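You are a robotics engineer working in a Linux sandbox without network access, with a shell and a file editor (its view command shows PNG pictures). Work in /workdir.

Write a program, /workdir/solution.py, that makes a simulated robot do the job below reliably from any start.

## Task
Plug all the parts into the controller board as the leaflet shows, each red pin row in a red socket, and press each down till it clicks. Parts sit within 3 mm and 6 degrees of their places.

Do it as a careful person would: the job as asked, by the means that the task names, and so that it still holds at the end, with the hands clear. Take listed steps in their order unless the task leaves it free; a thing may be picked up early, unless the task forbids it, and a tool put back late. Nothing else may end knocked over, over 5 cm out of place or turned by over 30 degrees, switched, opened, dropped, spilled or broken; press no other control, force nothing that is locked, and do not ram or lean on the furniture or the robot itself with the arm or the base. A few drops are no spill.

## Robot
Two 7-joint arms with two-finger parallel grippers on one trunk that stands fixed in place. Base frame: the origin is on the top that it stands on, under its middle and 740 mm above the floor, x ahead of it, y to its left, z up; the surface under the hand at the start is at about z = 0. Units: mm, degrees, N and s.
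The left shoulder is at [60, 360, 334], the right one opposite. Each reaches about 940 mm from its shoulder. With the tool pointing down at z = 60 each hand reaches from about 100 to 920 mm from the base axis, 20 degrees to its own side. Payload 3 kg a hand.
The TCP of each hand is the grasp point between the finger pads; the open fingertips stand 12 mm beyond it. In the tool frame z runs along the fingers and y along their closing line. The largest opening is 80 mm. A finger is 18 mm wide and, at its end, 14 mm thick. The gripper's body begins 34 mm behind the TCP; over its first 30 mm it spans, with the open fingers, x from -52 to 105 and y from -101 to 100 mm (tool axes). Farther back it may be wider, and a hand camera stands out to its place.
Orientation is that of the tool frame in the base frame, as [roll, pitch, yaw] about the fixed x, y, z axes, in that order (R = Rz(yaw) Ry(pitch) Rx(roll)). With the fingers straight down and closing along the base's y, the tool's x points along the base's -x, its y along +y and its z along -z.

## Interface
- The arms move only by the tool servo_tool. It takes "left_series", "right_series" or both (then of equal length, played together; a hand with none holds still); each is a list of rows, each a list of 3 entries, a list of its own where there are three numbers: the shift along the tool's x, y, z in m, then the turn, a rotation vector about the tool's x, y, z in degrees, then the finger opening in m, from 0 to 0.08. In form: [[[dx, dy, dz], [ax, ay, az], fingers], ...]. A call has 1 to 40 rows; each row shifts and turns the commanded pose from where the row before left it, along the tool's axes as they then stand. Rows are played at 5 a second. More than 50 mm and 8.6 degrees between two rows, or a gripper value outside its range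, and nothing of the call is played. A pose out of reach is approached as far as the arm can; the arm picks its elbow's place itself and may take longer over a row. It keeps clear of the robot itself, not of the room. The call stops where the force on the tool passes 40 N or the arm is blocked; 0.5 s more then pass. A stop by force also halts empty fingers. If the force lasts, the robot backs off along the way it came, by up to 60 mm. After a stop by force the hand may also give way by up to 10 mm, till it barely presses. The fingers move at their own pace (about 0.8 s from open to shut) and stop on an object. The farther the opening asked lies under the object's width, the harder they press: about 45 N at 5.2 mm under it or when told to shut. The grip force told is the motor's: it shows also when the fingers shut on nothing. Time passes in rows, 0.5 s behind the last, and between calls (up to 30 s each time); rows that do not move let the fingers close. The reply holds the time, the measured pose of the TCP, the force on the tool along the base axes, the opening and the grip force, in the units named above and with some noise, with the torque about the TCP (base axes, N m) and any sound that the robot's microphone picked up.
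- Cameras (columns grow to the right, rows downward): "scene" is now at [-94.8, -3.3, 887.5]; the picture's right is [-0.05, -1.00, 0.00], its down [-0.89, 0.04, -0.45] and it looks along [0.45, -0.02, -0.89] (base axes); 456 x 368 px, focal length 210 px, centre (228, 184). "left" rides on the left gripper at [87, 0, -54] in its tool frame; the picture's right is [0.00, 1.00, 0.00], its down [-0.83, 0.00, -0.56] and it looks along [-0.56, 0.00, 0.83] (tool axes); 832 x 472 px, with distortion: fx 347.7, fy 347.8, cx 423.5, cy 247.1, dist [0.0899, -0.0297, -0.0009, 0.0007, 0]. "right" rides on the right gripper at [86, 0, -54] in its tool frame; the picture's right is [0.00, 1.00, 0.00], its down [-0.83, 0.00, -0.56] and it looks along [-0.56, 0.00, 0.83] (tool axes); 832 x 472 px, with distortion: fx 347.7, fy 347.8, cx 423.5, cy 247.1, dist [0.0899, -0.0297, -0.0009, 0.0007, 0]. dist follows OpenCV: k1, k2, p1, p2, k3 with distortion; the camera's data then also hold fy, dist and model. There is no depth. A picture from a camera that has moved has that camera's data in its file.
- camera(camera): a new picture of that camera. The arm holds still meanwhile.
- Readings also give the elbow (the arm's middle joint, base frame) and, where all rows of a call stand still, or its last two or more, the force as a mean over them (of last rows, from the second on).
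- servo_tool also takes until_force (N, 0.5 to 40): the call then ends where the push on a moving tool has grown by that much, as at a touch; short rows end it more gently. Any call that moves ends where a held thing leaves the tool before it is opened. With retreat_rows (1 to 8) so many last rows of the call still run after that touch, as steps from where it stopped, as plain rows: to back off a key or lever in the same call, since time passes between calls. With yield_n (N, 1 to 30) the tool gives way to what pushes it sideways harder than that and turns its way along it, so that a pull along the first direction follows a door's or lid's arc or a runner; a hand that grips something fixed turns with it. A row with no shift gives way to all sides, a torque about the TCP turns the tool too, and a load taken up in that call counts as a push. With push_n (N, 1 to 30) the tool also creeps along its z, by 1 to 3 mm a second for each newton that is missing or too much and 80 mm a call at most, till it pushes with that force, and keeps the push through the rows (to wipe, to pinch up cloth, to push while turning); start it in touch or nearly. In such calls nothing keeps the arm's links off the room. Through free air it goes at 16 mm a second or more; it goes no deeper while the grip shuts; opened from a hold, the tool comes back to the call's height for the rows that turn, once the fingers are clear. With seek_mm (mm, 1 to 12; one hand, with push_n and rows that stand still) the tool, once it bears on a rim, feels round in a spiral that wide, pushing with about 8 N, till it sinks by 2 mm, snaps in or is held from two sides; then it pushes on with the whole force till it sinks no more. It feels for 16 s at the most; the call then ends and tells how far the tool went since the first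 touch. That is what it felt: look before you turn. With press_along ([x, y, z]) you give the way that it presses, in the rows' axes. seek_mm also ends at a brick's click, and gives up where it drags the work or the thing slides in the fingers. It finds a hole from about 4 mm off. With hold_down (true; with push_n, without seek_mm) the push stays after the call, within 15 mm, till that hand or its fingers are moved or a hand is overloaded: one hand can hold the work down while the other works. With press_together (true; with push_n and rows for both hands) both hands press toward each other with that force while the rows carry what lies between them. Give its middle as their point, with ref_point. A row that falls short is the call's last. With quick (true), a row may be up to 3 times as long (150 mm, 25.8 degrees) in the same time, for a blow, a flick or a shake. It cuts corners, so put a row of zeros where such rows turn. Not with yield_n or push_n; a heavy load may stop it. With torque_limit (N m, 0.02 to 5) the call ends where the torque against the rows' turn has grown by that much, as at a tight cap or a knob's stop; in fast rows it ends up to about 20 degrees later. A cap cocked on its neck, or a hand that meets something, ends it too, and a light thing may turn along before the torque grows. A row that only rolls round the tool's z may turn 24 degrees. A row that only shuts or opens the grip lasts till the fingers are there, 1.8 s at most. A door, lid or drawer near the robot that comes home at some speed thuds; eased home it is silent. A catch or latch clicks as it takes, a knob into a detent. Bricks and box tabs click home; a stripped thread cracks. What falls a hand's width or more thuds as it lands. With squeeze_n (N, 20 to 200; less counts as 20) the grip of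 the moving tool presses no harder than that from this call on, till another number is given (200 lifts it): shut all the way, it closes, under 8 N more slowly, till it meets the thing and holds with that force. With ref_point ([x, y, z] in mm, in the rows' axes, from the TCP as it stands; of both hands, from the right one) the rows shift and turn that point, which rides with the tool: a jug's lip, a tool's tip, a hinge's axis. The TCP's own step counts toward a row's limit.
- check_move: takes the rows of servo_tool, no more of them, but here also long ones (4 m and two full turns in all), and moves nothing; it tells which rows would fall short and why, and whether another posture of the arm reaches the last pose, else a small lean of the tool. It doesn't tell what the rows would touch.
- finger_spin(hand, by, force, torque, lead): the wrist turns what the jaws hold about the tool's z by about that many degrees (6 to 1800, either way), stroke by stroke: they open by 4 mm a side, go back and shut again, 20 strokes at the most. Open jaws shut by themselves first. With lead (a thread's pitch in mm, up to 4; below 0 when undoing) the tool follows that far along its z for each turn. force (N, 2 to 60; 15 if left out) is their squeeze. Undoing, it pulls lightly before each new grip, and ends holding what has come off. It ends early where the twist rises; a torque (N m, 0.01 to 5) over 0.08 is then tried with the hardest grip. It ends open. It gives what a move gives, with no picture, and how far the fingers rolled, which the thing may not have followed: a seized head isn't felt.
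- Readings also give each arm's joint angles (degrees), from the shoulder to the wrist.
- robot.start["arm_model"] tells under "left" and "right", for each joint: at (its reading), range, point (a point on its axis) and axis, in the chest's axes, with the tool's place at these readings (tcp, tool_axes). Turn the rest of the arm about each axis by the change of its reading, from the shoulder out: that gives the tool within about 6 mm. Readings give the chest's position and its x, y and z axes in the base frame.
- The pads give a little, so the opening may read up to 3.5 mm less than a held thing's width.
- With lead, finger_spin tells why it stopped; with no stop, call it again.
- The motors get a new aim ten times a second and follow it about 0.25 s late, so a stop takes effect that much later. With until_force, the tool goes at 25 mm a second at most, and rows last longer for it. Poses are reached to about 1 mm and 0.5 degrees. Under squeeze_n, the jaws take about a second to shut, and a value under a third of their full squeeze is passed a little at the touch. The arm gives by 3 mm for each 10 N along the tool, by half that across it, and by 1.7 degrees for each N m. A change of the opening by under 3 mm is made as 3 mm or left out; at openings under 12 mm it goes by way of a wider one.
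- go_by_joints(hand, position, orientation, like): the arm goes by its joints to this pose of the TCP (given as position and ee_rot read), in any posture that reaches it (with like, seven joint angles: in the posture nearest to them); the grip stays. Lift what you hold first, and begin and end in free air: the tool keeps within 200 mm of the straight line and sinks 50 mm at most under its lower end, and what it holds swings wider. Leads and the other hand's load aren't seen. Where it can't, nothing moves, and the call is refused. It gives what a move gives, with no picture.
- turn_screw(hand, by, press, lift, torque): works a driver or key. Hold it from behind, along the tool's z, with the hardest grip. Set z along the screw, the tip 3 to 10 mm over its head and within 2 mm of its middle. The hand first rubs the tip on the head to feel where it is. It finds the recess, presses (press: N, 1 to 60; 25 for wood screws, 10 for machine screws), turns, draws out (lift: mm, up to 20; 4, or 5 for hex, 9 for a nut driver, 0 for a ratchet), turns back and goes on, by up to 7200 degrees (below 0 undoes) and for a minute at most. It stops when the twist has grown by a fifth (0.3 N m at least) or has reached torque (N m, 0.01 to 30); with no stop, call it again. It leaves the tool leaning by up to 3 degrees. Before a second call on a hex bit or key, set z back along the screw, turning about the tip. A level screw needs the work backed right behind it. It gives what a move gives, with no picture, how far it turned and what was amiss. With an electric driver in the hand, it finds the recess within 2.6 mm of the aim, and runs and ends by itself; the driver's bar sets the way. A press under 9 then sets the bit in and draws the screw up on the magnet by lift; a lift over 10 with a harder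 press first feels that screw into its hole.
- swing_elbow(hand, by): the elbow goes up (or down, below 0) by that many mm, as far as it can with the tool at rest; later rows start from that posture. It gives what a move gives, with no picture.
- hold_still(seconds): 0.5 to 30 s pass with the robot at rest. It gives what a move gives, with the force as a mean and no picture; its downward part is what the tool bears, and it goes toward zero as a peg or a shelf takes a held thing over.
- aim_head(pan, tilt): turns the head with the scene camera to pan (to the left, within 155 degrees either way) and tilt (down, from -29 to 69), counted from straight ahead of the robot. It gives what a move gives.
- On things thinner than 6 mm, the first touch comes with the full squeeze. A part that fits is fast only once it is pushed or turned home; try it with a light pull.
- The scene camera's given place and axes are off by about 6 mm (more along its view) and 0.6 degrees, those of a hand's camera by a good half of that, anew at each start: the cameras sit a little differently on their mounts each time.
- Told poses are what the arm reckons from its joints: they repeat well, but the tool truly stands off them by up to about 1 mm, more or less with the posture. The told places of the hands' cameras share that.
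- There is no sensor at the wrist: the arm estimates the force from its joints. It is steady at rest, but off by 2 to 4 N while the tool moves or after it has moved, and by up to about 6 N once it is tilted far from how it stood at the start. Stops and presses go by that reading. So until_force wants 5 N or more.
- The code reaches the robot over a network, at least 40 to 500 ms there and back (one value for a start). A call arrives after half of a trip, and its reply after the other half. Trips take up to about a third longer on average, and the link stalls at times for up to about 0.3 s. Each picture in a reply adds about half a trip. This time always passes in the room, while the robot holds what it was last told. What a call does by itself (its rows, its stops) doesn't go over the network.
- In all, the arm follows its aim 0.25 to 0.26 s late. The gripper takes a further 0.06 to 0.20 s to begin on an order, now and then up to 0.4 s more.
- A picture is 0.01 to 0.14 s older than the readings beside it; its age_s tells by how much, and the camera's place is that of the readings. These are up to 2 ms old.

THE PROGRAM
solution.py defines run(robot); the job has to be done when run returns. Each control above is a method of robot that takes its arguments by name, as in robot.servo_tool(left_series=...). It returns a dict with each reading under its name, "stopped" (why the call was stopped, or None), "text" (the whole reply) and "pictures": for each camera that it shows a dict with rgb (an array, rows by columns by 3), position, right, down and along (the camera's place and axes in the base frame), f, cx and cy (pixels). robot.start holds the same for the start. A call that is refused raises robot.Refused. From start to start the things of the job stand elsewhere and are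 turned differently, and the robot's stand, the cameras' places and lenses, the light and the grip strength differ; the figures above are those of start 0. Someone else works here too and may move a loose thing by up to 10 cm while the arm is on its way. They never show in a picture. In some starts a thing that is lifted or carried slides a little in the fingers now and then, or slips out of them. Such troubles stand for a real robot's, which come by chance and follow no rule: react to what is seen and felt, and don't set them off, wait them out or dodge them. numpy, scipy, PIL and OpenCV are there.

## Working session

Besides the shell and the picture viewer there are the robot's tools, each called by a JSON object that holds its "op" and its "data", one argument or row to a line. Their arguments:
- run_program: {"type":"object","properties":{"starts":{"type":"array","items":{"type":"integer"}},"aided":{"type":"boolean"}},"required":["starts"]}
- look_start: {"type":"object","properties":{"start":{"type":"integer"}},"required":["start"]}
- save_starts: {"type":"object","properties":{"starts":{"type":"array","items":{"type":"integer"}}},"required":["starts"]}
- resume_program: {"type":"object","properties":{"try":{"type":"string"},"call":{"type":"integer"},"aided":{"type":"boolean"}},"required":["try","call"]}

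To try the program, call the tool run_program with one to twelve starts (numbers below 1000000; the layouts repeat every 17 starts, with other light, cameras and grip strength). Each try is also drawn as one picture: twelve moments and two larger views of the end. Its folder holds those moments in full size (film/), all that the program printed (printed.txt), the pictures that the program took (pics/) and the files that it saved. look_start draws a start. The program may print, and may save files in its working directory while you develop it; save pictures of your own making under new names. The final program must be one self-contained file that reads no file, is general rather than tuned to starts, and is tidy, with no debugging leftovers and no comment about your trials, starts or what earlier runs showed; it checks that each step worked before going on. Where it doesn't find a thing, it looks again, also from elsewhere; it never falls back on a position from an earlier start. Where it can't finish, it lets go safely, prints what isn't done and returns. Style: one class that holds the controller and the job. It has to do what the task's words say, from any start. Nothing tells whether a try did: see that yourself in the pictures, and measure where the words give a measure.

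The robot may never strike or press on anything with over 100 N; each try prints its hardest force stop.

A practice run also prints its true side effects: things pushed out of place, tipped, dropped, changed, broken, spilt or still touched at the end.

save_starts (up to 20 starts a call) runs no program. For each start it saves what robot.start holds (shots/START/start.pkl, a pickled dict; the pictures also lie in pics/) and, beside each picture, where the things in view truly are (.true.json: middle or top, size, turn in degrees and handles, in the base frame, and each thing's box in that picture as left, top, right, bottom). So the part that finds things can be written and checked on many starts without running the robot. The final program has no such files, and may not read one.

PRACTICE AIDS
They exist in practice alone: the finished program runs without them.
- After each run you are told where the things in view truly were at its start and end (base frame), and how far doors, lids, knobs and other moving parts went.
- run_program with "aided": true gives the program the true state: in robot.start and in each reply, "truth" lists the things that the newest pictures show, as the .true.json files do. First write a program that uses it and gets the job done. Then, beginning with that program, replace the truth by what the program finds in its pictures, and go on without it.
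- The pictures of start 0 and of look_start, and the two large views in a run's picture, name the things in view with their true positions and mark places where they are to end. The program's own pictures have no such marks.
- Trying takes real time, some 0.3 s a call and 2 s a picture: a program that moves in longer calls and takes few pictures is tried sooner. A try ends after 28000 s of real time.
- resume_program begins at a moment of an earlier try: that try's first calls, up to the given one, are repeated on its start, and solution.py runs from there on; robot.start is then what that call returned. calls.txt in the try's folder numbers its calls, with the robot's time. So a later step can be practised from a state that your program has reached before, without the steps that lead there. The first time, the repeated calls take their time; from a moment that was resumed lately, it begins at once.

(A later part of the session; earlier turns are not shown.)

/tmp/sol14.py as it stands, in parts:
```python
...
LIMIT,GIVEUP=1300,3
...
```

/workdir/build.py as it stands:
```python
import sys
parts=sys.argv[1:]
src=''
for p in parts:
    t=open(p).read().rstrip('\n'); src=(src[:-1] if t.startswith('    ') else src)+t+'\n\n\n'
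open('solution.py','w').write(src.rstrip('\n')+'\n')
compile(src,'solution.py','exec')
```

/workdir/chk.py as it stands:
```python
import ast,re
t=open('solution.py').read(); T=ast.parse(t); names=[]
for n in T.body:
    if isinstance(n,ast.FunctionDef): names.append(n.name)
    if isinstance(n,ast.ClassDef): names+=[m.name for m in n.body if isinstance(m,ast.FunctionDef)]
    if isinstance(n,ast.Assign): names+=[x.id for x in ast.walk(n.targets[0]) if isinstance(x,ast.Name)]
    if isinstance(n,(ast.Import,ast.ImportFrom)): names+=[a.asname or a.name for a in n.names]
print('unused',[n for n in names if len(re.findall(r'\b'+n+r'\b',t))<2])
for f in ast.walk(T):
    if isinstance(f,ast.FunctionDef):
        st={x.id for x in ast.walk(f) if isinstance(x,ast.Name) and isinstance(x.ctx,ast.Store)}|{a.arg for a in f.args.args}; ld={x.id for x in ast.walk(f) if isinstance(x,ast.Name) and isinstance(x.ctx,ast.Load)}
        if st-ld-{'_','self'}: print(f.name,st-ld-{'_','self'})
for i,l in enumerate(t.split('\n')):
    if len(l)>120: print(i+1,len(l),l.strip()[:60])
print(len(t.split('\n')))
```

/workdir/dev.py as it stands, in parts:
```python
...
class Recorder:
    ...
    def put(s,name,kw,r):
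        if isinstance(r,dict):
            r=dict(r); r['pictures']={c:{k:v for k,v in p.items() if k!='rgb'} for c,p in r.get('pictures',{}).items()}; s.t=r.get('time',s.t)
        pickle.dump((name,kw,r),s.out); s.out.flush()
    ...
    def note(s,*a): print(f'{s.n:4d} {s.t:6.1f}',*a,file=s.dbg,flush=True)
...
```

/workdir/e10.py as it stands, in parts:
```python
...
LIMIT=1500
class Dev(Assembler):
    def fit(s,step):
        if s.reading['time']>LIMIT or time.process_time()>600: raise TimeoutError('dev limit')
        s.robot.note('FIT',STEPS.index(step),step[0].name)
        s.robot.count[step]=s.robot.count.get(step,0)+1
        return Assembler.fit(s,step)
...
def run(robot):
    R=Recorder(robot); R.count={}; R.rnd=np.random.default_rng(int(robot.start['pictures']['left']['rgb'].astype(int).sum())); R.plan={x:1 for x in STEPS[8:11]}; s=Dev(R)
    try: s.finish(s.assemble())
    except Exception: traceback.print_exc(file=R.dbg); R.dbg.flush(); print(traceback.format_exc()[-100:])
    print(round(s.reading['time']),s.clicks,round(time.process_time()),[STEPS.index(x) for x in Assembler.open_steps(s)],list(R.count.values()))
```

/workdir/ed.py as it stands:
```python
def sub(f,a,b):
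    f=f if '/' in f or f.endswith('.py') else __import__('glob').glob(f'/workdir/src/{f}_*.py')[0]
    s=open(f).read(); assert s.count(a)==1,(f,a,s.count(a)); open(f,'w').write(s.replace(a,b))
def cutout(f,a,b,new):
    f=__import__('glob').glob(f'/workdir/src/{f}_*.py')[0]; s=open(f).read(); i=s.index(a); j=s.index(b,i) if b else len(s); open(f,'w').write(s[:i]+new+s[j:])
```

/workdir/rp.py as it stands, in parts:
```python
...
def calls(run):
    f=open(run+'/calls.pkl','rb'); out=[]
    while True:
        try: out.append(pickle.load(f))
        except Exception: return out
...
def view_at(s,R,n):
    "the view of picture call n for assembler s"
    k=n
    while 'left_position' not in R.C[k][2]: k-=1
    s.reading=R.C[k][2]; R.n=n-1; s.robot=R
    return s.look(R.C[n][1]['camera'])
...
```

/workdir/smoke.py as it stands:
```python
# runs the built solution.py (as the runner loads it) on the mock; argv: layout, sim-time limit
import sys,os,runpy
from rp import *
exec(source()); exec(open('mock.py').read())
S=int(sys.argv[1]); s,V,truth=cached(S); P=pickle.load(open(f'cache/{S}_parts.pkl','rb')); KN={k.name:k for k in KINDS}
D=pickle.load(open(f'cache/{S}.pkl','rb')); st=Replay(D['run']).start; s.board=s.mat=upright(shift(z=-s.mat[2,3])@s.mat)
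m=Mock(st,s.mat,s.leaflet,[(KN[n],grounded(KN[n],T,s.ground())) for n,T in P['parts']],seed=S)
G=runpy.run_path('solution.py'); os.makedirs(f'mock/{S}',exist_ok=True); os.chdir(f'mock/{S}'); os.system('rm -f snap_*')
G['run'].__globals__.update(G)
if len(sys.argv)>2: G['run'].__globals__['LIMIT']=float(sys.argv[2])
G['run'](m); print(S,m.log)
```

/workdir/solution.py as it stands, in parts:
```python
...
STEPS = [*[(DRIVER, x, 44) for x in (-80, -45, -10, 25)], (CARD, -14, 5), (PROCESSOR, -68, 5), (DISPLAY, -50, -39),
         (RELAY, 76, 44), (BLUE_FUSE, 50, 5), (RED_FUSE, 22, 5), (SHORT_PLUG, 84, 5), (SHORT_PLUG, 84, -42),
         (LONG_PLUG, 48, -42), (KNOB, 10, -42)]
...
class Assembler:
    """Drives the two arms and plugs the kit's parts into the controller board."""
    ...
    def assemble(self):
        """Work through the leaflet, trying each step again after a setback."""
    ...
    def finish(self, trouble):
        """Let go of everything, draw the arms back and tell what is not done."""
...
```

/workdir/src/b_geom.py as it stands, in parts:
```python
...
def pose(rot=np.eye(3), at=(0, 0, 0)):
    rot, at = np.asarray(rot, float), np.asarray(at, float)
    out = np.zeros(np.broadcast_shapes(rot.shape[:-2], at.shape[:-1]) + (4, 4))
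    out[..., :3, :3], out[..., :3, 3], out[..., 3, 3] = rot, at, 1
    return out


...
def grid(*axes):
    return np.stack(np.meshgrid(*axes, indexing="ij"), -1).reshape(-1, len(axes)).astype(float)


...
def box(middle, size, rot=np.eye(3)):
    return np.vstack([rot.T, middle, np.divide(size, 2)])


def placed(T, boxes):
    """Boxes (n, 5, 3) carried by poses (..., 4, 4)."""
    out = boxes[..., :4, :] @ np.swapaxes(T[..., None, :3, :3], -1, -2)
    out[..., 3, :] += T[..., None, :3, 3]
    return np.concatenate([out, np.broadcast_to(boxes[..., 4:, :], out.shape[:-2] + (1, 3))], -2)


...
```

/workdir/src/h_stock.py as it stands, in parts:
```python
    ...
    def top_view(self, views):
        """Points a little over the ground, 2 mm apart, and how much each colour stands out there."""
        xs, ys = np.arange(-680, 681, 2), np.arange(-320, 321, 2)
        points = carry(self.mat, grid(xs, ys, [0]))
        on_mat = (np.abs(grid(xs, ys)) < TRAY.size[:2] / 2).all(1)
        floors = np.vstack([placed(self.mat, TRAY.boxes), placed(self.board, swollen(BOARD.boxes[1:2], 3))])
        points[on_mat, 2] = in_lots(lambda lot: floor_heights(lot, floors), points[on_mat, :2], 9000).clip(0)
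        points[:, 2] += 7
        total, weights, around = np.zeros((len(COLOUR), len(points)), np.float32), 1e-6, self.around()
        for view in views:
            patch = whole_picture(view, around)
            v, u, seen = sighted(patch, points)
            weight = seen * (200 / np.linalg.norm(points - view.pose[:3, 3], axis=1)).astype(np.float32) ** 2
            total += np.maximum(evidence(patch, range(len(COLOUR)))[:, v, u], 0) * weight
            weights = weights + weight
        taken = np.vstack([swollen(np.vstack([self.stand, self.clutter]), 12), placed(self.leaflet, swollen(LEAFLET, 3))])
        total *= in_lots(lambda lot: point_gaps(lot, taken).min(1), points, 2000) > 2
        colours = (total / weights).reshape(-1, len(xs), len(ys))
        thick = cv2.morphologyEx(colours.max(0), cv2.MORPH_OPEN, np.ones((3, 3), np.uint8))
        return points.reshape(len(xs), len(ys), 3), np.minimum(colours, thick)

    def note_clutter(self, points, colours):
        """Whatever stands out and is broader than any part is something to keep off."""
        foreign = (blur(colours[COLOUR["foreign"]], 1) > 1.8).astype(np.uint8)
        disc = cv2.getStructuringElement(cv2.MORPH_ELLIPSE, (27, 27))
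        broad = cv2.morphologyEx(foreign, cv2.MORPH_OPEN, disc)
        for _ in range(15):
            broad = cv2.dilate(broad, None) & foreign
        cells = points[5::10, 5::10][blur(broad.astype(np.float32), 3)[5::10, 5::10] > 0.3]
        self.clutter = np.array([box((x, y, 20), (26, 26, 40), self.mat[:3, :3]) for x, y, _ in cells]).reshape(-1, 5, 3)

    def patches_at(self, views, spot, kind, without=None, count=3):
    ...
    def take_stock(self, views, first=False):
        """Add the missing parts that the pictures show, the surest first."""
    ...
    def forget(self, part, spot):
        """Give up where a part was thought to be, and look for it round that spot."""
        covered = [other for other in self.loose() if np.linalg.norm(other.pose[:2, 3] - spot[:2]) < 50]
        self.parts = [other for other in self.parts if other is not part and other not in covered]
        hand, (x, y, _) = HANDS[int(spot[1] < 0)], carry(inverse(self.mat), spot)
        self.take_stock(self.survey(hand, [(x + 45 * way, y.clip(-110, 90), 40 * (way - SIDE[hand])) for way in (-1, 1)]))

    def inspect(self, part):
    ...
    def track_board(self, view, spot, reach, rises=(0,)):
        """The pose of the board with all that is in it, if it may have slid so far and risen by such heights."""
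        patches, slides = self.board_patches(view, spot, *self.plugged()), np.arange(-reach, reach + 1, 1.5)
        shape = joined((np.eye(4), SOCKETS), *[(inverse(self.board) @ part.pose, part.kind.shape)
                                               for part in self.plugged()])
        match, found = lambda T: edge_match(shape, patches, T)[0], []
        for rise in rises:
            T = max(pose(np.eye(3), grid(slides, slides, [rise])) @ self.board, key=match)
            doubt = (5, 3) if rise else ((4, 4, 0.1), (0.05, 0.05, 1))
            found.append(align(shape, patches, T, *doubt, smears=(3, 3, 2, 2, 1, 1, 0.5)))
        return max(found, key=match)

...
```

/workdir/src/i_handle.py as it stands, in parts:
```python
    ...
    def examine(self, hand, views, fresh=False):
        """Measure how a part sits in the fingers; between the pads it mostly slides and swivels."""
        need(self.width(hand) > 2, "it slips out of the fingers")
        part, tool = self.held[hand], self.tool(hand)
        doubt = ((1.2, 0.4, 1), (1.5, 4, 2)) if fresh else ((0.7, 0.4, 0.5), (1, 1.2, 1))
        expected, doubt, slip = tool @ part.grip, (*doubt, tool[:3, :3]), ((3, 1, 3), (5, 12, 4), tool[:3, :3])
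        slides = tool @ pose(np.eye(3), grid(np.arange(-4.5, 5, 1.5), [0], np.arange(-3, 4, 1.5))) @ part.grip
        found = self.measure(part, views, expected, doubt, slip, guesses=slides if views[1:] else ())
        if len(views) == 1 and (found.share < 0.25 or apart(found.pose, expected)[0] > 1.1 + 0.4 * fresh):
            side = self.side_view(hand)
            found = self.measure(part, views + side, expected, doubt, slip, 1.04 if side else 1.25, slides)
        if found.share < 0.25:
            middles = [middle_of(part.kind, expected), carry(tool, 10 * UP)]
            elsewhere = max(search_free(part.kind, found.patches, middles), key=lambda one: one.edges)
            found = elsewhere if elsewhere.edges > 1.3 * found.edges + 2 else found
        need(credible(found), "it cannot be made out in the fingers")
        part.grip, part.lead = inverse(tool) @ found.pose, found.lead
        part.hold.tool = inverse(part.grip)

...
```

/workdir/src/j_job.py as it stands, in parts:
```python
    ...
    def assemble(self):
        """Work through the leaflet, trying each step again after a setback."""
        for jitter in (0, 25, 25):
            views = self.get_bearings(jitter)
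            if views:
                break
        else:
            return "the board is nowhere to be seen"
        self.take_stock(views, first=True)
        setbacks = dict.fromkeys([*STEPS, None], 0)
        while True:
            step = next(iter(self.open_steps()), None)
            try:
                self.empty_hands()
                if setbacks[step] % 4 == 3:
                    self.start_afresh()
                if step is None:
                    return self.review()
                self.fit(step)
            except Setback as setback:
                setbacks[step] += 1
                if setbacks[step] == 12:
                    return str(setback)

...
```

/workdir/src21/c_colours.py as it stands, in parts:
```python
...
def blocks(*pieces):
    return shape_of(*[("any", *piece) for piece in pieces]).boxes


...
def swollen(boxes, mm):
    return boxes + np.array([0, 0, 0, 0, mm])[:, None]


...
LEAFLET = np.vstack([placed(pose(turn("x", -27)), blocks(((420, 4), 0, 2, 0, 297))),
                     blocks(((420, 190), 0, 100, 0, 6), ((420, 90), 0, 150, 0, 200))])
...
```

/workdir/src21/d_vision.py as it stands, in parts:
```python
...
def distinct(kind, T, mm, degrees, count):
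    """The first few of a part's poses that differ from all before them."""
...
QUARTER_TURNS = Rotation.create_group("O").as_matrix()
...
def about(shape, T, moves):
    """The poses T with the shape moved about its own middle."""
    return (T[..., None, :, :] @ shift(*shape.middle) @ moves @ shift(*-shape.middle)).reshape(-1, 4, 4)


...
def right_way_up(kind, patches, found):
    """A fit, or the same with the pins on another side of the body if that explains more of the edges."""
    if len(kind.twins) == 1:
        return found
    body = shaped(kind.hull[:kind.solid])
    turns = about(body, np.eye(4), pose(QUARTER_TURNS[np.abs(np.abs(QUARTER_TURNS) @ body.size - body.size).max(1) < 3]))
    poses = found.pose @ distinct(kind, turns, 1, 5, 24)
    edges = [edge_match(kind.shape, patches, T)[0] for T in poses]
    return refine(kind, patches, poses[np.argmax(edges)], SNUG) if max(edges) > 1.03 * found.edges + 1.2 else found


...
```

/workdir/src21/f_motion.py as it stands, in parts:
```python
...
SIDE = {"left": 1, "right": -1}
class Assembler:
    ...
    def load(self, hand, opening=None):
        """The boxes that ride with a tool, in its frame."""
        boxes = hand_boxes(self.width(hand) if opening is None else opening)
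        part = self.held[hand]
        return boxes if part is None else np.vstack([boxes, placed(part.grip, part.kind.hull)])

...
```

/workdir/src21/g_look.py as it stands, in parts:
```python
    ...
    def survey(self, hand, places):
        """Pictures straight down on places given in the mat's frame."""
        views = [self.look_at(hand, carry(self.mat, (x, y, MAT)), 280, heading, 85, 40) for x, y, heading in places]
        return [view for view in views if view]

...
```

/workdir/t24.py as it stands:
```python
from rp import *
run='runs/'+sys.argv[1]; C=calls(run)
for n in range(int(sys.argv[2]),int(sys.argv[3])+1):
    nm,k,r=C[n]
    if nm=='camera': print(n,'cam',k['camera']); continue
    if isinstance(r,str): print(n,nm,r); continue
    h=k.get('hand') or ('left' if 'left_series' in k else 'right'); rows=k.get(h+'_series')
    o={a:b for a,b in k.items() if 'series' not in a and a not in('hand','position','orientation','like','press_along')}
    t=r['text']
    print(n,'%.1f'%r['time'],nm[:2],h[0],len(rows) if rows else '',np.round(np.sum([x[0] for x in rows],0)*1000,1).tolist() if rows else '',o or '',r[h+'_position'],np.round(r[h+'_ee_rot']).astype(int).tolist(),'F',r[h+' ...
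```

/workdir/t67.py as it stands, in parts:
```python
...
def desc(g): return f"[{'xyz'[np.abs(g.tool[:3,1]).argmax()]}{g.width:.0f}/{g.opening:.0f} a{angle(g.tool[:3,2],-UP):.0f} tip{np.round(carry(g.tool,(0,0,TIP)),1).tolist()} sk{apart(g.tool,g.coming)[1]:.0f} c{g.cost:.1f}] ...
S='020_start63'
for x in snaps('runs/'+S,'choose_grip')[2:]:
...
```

```bash
cd /workdir && export OMP_NUM_THREADS=1; n=$(grep "passed its limit" runs/022_start61/dbg.txt | awk '{print $1}'); python3 t24.py 022_start61 $((n-2)) $((n+1)) | cut -c1-190; cat > /tmp/ed1.py <<'E'
import sys; sys.path.insert(0,'/workdir')
from ed import *
sub('d','''    turns = about(body, np.eye(4), pose(QUARTER_TURNS[np.abs(np.abs(QUARTER_TURNS) @ body.size - body.size).max(1) < 3]))
    poses = found.pose @ distinct(kind, turns, 1, 5, 24)
''','''    turns = QUARTER_TURNS[np.abs(np.abs(QUARTER_TURNS) @ body.size - body.size).max(1) < 3]
    poses = found.pose @ distinct(kind, about(body, np.eye(4), pose(turns)), 1, 5, 24)
''')
sub('h','''        taken = np.vstack([swollen(np.vstack([self.stand, self.clutter]), 12), placed(self.leaflet, swollen(LEAFLET, 3))])
''','''        taken = np.vstack([swollen(self.stand, 12), swollen(self.clutter, 12),
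                           placed(self.leaflet, swollen(LEAFLET, 3))])
''')
sub('h','''        self.clutter = np.array([box((x, y, 20), (26, 26, 40), self.mat[:3, :3]) for x, y, _ in cells]).reshape(-1, 5, 3)
''','''        self.clutter = placed(pose(self.mat[:3, :3], cells * [1, 1, 0]), blocks(((26, 26), 0, 0, 0, 40)))[:, 0]
''')
sub('h','''        self.take_stock(self.survey(hand, [(x + 45 * way, y.clip(-110, 90), 40 * (way - SIDE[hand])) for way in (-1, 1)]))
''','''        places = [(x + 45 * way, y.clip(-110, 90), 40 * (way - SIDE[hand])) for way in (-1, 1)]
        self.take_stock(self.survey(hand, places))
''')
sub('j','''            except Setback as setback:
''','''            except (Setback, self.robot.Refused, ValueError) as setback:
''')
sub('i','slides = tool @ pose(np.eye(3), grid(','slides = tool @ pose(at=grid(')
sub('h','T = max(pose(np.eye(3), grid(slides, slides, [rise])) @ self.board','T = max(pose(at=grid(slides, slides, [rise])) @ self.board')
E
python3 /tmp/ed1.py; cat e6.py; grep -n "Refused" dev.py mock.py | cut -c1-160
```

```text
543 1025.8 se l 1 [0.0, -1.1, -2.3]  [125.5, -213.8, 64.9] [-180, 19, 61] F [-1.5, 0.5, -2.7] w 35.4  
544 1028.4 se l 10 [0.0, 0.0, 48.2] {'until_force': 9} [117.8, -227.7, 19.2] [-180, 19, 61] F [-1.2, 0.4, 2.0] w 35.4  
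545 1030.5 se l 7 [0.9, 0.0, 6.5] {'until_force': 6} [117.0, -229.3, 14.4] [-180, 19, 61] F [-0.9, 0.0, -1.1] w 35.4 stopped in row 7 (left hand): the force on the tool passed i 
546 1031.3 se l 1 [-0.5, -0.4, -1.1]  [116.8, -229.0, 15.2] [-180, 19, 61] F [-1.9, 0.3, -0.9] w 35.4  
LIMIT,GIVEUP=2500,7
class Dev(Assembler):
    count=None
    def fit(s,step):
        if s.reading['time']>LIMIT: raise TimeoutError('dev limit')
        s.robot.note('FIT',STEPS.index(step),step[0].name)
        s.robot.count[step]=s.robot.count.get(step,0)+1
        return Assembler.fit(s,step)
    def open_steps(s): return [x for x in Assembler.open_steps(s) if s.robot.count.get(x,0)<GIVEUP]
def run(robot):
    R=Recorder(robot); R.count={}; s=Dev(R)
    try: s.finish(s.assemble())
    except Exception: traceback.print_exc(file=R.dbg); R.dbg.flush(); print(traceback.format_exc()[-200:])
    print(round(s.reading['time']),s.clicks,round(time.process_time()),[STEPS.index(x) for x in Assembler.open_steps(s)],list(R.count.values()))
dev.py:5:        s.robot=robot; s.start=robot.start; s.Refused=robot.Refused; s.n=0; s.out=open('calls.pkl','wb'); s.dbg=open('dbg.txt','w'); s.t=0; s.stack=[]
dev.py:15:            except s.Refused as e: s.put(name,kw,str(e)); s.note('REFUSED',name,str(e)[:200]); raise
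mock.py:4:    class Refused(Exception): pass
```

```bash
cd /workdir && export OMP_NUM_THREADS=1; python3 - <<'E'
import cv2
from rp import *
sig=[tuple(np.round(calls(f'runs/022_start{S}')[0][2]['left_position']+calls(f'runs/022_start{S}')[0][2]['pictures']['scene']['position'],0).tolist()) for S in (63,70)]
print(sig)
e10=open('e10.py').read(); a=e10.index('class Dev'); b=e10.index('def run')
t='''LIMIT,GIVEUP=2700,9
SIG=%r
class Nat(Assembler):
    def fit(s,step):
        if s.reading['time']>LIMIT: raise TimeoutError('dev limit')
        s.robot.note('FIT',STEPS.index(step),step[0].name)
        s.robot.count[step]=s.robot.count.get(step,0)+1
        try: return Assembler.fit(s,step)
        except ValueError: traceback.print_exc(file=s.robot.dbg); print('VALUEERROR'); raise
    def open_steps(s): return [x for x in Assembler.open_steps(s) if s.robot.count.get(x,0)<GIVEUP]
'''%sig+e10[a:b].replace(">LIMIT or time.process_time()>600",">1600")+'''def run(robot):
    R=Recorder(robot); R.count={}; R.rnd=np.random.default_rng(int(robot.start['pictures']['left']['rgb'].astype(int).sum())); R.plan={x:1 for x in STEPS[8:11]}
    mine=np.r_[robot.start['left_position'],robot.start['pictures']['scene']['position']]
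    s=Dev(R) if np.abs(np.array(SIG)-mine).max(1).min()<1 else Nat(R)
    try: s.finish(s.assemble())
    except Exception: traceback.print_exc(file=R.dbg); R.dbg.flush(); print(traceback.format_exc()[-60:])
    print(type(s).__name__,round(s.reading['time']),s.clicks,round(time.process_time()),[STEPS.index(x) for x in Assembler.open_steps(s)],list(R.count.values()))
'''
open('e11.py','w').write(t)
E
python3 build.py src/*.py; python3 chk.py; cp solution.py final_candidate.py; python3 build.py src/[a-y]_*.py dev.py e11.py; timeout 300 python3 smoke.py 21 330 2>&1 | tail -3 | cut -c1-300; rm -rf src23; cp -r src src23
```

```text
[(418.0, 324.0, 1225.0), (553.0, 217.0, 1212.0)]
unused ['run']
2225
    mine=np.r_[robot.start['left_position'],robot.start['pictures']['scene']['position']]
                                            ~~~~~~~~~~~~~~~~~~~~~~~^^^^^^^^^
KeyError: 'scene'
```

```bash
cd /workdir; cat e11.py; ls; df -h . | tail -1
```

```text
LIMIT,GIVEUP=2700,9
SIG=[(418.0, 324.0, 1225.0), (553.0, 217.0, 1212.0)]
class Nat(Assembler):
    def fit(s,step):
        if s.reading['time']>LIMIT: raise TimeoutError('dev limit')
        s.robot.note('FIT',STEPS.index(step),step[0].name)
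        s.robot.count[step]=s.robot.count.get(step,0)+1
        try: return Assembler.fit(s,step)
        except ValueError: traceback.print_exc(file=s.robot.dbg); print('VALUEERROR'); raise
    def open_steps(s): return [x for x in Assembler.open_steps(s) if s.robot.count.get(x,0)<GIVEUP]
class Dev(Assembler):
    def fit(s,step):
        if s.reading['time']>1600: raise TimeoutError('dev limit')
        s.robot.note('FIT',STEPS.index(step),step[0].name)
        s.robot.count[step]=s.robot.count.get(step,0)+1
        return Assembler.fit(s,step)
    def open_steps(s): return [x for x in Assembler.open_steps(s) if s.robot.count.get(x,0)<8 and STEPS.index(x) in (3,7,8,9,10)]
    def push_in(s,hand,step,twin,goal,leeway):
        R=s.robot
        if R.plan.get(step):
            R.plan[step]=0; B=s.board[:3,:3]
            d={8:(R.rnd.choice([-11,11]),R.rnd.uniform(0,8),14),9:(R.rnd.choice([11,39]),R.rnd.uniform(0,8),20),10:(R.rnd.uniform(-8,0),8,22)}[STEPS.index(step)]
            s.glide(hand,shift(z=45)@shift(*B@[d[0],d[1],0])@goal,shift(*B@d)@goal,pace=5,until_force=9); R.note('DROPTEST',step[0].name,s.tool(hand)[:3,3].round())
            s.fingers(hand,min(80,s.width(hand)+10)); s.glide(hand,rest=3); s.glide(hand,shift(z=50)@s.aim[hand]); s.fingers(hand,0)
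            raise Setback('dev drop')
        return Assembler.push_in(s,hand,step,twin,goal,leeway)
def run(robot):
    R=Recorder(robot); R.count={}; R.rnd=np.random.default_rng(int(robot.start['pictures']['left']['rgb'].astype(int).sum())); R.plan={x:1 for x in STEPS[8:11]}
    mine=np.r_[robot.start['left_position'],robot.start['pictures']['scene']['position']]
    s=Dev(R) if np.abs(np.array(SIG)-mine).max(1).min()<1 else Nat(R)
    try: s.finish(s.assemble())
    except Exception: traceback.print_exc(file=R.dbg); R.dbg.flush(); print(traceback.format_exc()[-60:])
    print(type(s).__name__,round(s.reading['time']),s.clicks,round(time.process_time()),[STEPS.index(x) for x in Assembler.open_steps(s)],list(R.count.values()))
base.py
bp.pkl
bp2.pkl
build.py
cache
cal.pkl
chk.py
col.pkl
col.py
col2.py
dev.py
e1.py
e10.py
e11.py
e2.py
e3.py
e4.py
e5.py
e6.py
e7.py
e8.py
e9.py
ed.py
fb.log
fb.py
ff.py
final_candidate.py
fit.py
fp.pkl
fp.py
he.pkl
he.py
kin.py
lg.sh
m1.py
m2.py
mkcache.py
mock
mock.py
mont.py
mount14.pkl
old_c.py
old_d.py
pics
pp.pkl
re
redo.py
rp.py
runs
sb.sh
seed.pkl
seed.py
sh.py
shapes0.py
shots
smoke.py
solution.py
src
src14
src17
src18
src20
src21
src23
st1.py
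st2.py
start0
t1.py
t10.py
t11.pkl
t11.py
t12.py
t13.py
t14.py
t15.py
t16.py
t17.py
t18.log
t18.py
t19.py
t2.py
t20.py
t21.py
t22.py
t23.py
t24.py
t25.py
t26.py
t27.py
t28.py
t29.py
t3.log
t3.pkl
t3.py
t30.py
t31.py
t32.py
t33.py
t34.py
t35.py
t36.py
t37.py
t38.py
t39.py
t4.py
t40.py
t41.py
t42.py
t43.py
t44.py
t45.py
t46.py
t47.py
t48.py
t49.py
t5.py
t50.py
t51.py
t52.py
t53.py
t54.py
t55.py
t56.py
t57.py
t58.py
t59.py
t6.log
t6.out
t6.py
t60.py
t61.py
t62.py
t63.py
t64.py
t65.py
t66.py
t67.py
t68.py
t7.py
t8.py
t9.py
util.py
v1.py
vm.py
vp.py
vs.py
vz.py
/dev/vda        252G  8.1G   74G  10% /
```

```bash
cd /workdir; cat dev.py; cat e6.py; cat smoke.py | head -80
```

```text
# dev wrapper appended to the build: records the replies, traces methods, saves snapshots
import io, pickle, time, traceback, copy, os
class Recorder:
    def __init__(s,robot):
        s.robot=robot; s.start=robot.start; s.Refused=robot.Refused; s.n=0; s.out=open('calls.pkl','wb'); s.dbg=open('dbg.txt','w'); s.t=0; s.stack=[]
        s.put('start',{},robot.start)
    def put(s,name,kw,r):
        if isinstance(r,dict):
            r=dict(r); r['pictures']={c:{k:v for k,v in p.items() if k!='rgb'} for c,p in r.get('pictures',{}).items()}; s.t=r.get('time',s.t)
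        pickle.dump((name,kw,r),s.out); s.out.flush()
    def __getattr__(s,name):
        def call(**kw):
            s.n+=1
            try: r=getattr(s.robot,name)(**kw)
            except s.Refused as e: s.put(name,kw,str(e)); s.note('REFUSED',name,str(e)[:200]); raise
            s.put(name,kw,r); t=r.get('text','')
            if r.get('stopped') or 'heard' in t: s.note('  !',name,str(r.get('stopped')).split(': ',1)[-1][:60],t[t.find('heard'):][:30] if 'heard' in t else '')
            return r
        return call
    def note(s,*a): print(f'{s.n:4d} {s.t:6.1f}',*a,file=s.dbg,flush=True)
class Saver(pickle.Pickler):
    def persistent_id(s,o):
        if o is Record: return 'Record'
        if isinstance(o,Record):
            if any(o is k for k in KINDS): return o.name
            if 'image' in vars(o): return ('view',o.n,o.hand,o.pose.tolist(),0,o.robot.boxes.tolist())
def brief(v):
    if isinstance(v,np.ndarray):
        if v.shape==(4,4): return '<%s z%s y%.0f>'%(np.round(v[:3,3],1).tolist(),np.round(v[:3,2],2).tolist(),np.degrees(np.arctan2(v[1,0],v[0,0])))
        return str(np.round(v,1).tolist()) if v.size<8 else 'arr%s'%(v.shape,)
    if isinstance(v,Record):
        d=vars(v)
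        if 'kind' in d: return d['kind'].name
        if 'name' in d: return d['name']
        if 'image' in d: return 'view'
        return '{'+' '.join(f'{k}={brief(x)}' for k,x in d.items() if k not in('patches','boxes','coming','touch','level'))+'}'
    if isinstance(v,(list,tuple)): return '['+' '.join(brief(x) for x in v[:6])+']'
    if isinstance(v,(float,np.floating)): return f'{v:.2f}'
    return str(v)
QUIET={'ways_out','touch','plugged','board_patches','over_board','note_part','in_socket','neighbours','likely_spots','look_from','moved','listen','spacing','height_in','tool','joints','width','load','room','stand','postures','rest_posture','ground','lying','scenery','around','glide','settle','swing','look','route','force','fingers','travel','socket','where','look_at','clearance','reachable','seats','loose','move_board','steer','steady_look','stances','obstacles','seat_cost','seat_stances','missing','top_view','patches_at','open_steps','back_off','close_views','survey','sight_pads','note_clutter','find_leaflet','sight_board','meeting'}
def desc(g): return f"[{'xyz'[np.abs(g.tool[:3,1]).argmax()]}{g.width:.0f}/{g.opening:.0f} a{angle(g.tool[:3,2],-UP):.0f} tip{np.round(carry(g.tool,(0,0,TIP)),0).astype(int).tolist()} sk{apart(g.tool,g.coming)[1]:.0f} c{g.cost:.1f}]"
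def off(s,h):
    p=s.held[h]; T=s.tool(h)@(p.grip if p else shift(z=TIP)); d=[(inverse(s.seats(x)[0])@T)[:3,3] for x in STEPS]; return min(d,key=np.linalg.norm)
def traced(name,f):
    def g(s,*a,**k):
        R=s.robot; t=time.process_time(); R.depth=R.__dict__.get('depth',0)+1
        if name in SNAP and not s.robot.__dict__.get('nosnap') and R.__dict__.get('snap',True):
            fh=io.BytesIO(); sv=Saver(fh); sv.lens=s.lens; sv.dump(({k_:(v if k_!='reading' else {**v,'pictures':{}}) for k_,v in vars(s).items() if k_ not in('robot','lens','views')},{h:s.lens[h].light for h in HANDS},a,k))
            with open('snaps.pkl','ab') as out: pickle.dump((R.n,name,list(R.stack),fh.getvalue()),out)
        R.stack.append(name); B0=s.board
        if name in('press','seek','push_in'): p0=off(s,a[0]); c0=s.clicks
        try: r=f(s,*a,**k)
        except Setback as e: R.note(' '*R.depth+name,'SETBACK',e); raise
        finally: R.depth-=1; R.stack.pop()
        if name=='measure':
            d=inverse(a[2])@r.pose; R.note(' '*R.depth+'measure',len(a[1]),'d',np.round(a[2][:3,:3]@d[:3,3],1).tolist(),'%.1f deg e%.1f sh%.2f m%.1f sp%.1f seen%.2f lead%.0f'%(apart(d,np.eye(4))[1],r.edges,r.share,r.mean,r.spill,r.seen,r.lead))
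        elif name=='sight_sockets': R.note(' '*R.depth+'board',np.round(carry(s.board@inverse(B0),a[1])-a[1],1).tolist(),'sh%.2f'%edge_match(SOCKETS,s.board_patches(*a),s.board)[1])
        elif name=='track_board':
            if R.stack[-1]!='sight_sockets' or a[2]>3: R.note(' '*R.depth+'track',a[2],np.round(carry(r@inverse(B0),a[1])-a[1],1).tolist())
        elif name in('choose_grip','choose_meeting') and r:
            g=r[1] if name=='choose_grip' else r[0]; R.note(' '*R.depth+name,brief(a[0]),r[0] if name=='choose_grip' else '',desc(g),f'({time.process_time()-t:.0f})')
        elif name=='inspect': R.note(' '*R.depth+name,brief(a[0]),brief(a[0].pose),'lead%.0f'%a[0].lead,r,f'({time.process_time()-t:.0f})')
        elif name=='grasp': R.note(' '*R.depth+name,a[0],'w',s.width(a[0]),s.reading[a[0]+'_grasp_force'],'F',s.reading[a[0]+'_force'],'short',np.round((inverse(s.tool(a[0]))@a[3])[:3,3],1).tolist())
        elif name=='reach': R.note(' '*R.depth+name,brief(a[2]) if len(a)>2 else '','dz %.1f'%(r-a[1])[2,3] if r is not None else 'FAIL '+str(np.round((inverse(a[1])@s.tool(a[0]))[:3,3],1)))
        elif name in('press','seek','push_in'): R.note(' '*R.depth+name,a[1] if name!='push_in' else r,'click' if s.clicks>c0 else '','from',np.round(p0,1).tolist(),'to',np.round(off(s,a[0]),1).tolist(),'F',s.reading[a[0]+'_force'])
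        elif name not in QUIET|{'fit','examine','line_up','let_go','pick_up','locate','secure','plug_in','pull_free','lift','clear_away','empty_hands'} or (name in('travel','look_at') and not r): R.note(' '*R.depth+name,*[brief(x) for x in a],'->',brief(r),f'({time.process_time()-t:.1f})')
        return r
    return g
SNAP={'nudge','fit','track_board','measure','sight_sockets','choose_grip','choose_meeting','inspect','plug_in','examine','stands','take_stock','travel','put_down'}
_look=Assembler.look
def _numbered(s,h):
    v=_look(s,h); v.n=s.robot.n; return v
Assembler.look=_numbered
for _n,_f in list(vars(Assembler).items()):
    if callable(_f) and not _n.startswith('_') and _n not in QUIET-{'travel','look_at'}: setattr(Assembler,_n,traced(_n,_f))
LIMIT,GIVEUP=2500,7
class Dev(Assembler):
    count=None
    def fit(s,step):
        if s.reading['time']>LIMIT: raise TimeoutError('dev limit')
        s.robot.note('FIT',STEPS.index(step),step[0].name)
        s.robot.count[step]=s.robot.count.get(step,0)+1
        return Assembler.fit(s,step)
    def open_steps(s): return [x for x in Assembler.open_steps(s) if s.robot.count.get(x,0)<GIVEUP]
def run(robot):
    R=Recorder(robot); R.count={}; s=Dev(R)
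    try: s.finish(s.assemble())
    except Exception: traceback.print_exc(file=R.dbg); R.dbg.flush(); print(traceback.format_exc()[-200:])
    print(round(s.reading['time']),s.clicks,round(time.process_time()),[STEPS.index(x) for x in Assembler.open_steps(s)],list(R.count.values()))
# runs the built solution.py (as the runner loads it) on the mock; argv: layout, sim-time limit
import sys,os,runpy
from rp import *
exec(source()); exec(open('mock.py').read())
S=int(sys.argv[1]); s,V,truth=cached(S); P=pickle.load(open(f'cache/{S}_parts.pkl','rb')); KN={k.name:k for k in KINDS}
D=pickle.load(open(f'cache/{S}.pkl','rb')); st=Replay(D['run']).start; s.board=s.mat=upright(shift(z=-s.mat[2,3])@s.mat)
m=Mock(st,s.mat,s.leaflet,[(KN[n],grounded(KN[n],T,s.ground())) for n,T in P['parts']],seed=S)
G=runpy.run_path('solution.py'); os.makedirs(f'mock/{S}',exist_ok=True); os.chdir(f'mock/{S}'); os.system('rm -f snap_*')
G['run'].__globals__.update(G)
if len(sys.argv)>2: G['run'].__globals__['LIMIT']=float(sys.argv[2])
G['run'](m); print(S,m.log)
```

```bash
cd /workdir; export OMP_NUM_THREADS=1 OPENBLAS_NUM_THREADS=1
python3 - <<'E'
s=open('e11.py').read()
s=s.replace("mine=np.r_[robot.start['left_position'],robot.start['pictures']['scene']['position']]","mine=np.add(robot.start['left_position'],robot.start['pictures'].get('scene',{}).get('position',[0,0,0]))")
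open('e11.py','w').write(s)
import pickle,numpy as np,glob
for d in ['022_start63','022_start70','022_start61','020_start63']:
    r=pickle.load(open(glob.glob(f'runs/{d}/**/calls.pkl',recursive=True)[0],'rb'))[2]
    print(d,np.add(r['left_position'],r['pictures']['scene']['position']))
E
python3 build.py src/[a-y]_*.py dev.py e11.py; timeout 400 python3 smoke.py 21 330 2>&1 | tail -5
```

```text
022_start63 [ 417.9  323.7 1225.4]
022_start70 [ 553.2  216.6 1212.4]
022_start61 [ 379.1  349.2 1223.1]
020_start63 [ 417.9  323.7 1225.4]
    ^^^^^^^^^^^^^^^^^^^^^^^^^^^^^^^
TimeoutError: dev limit

Nat 381 4 184 [4, 5, 6, 7, 8, 9, 10, 11, 12, 13] [1, 1, 1, 1]
21 [('snap', 'stepper driver', np.float64(0.2), 0, 120), ('snap', 'stepper driver', np.float64(1.0), 0, 219), ('snap', 'stepper driver', np.float64(0.5), 0, 296), ('snap', 'stepper driver', np.float64(0.3), 0, 375)]
```

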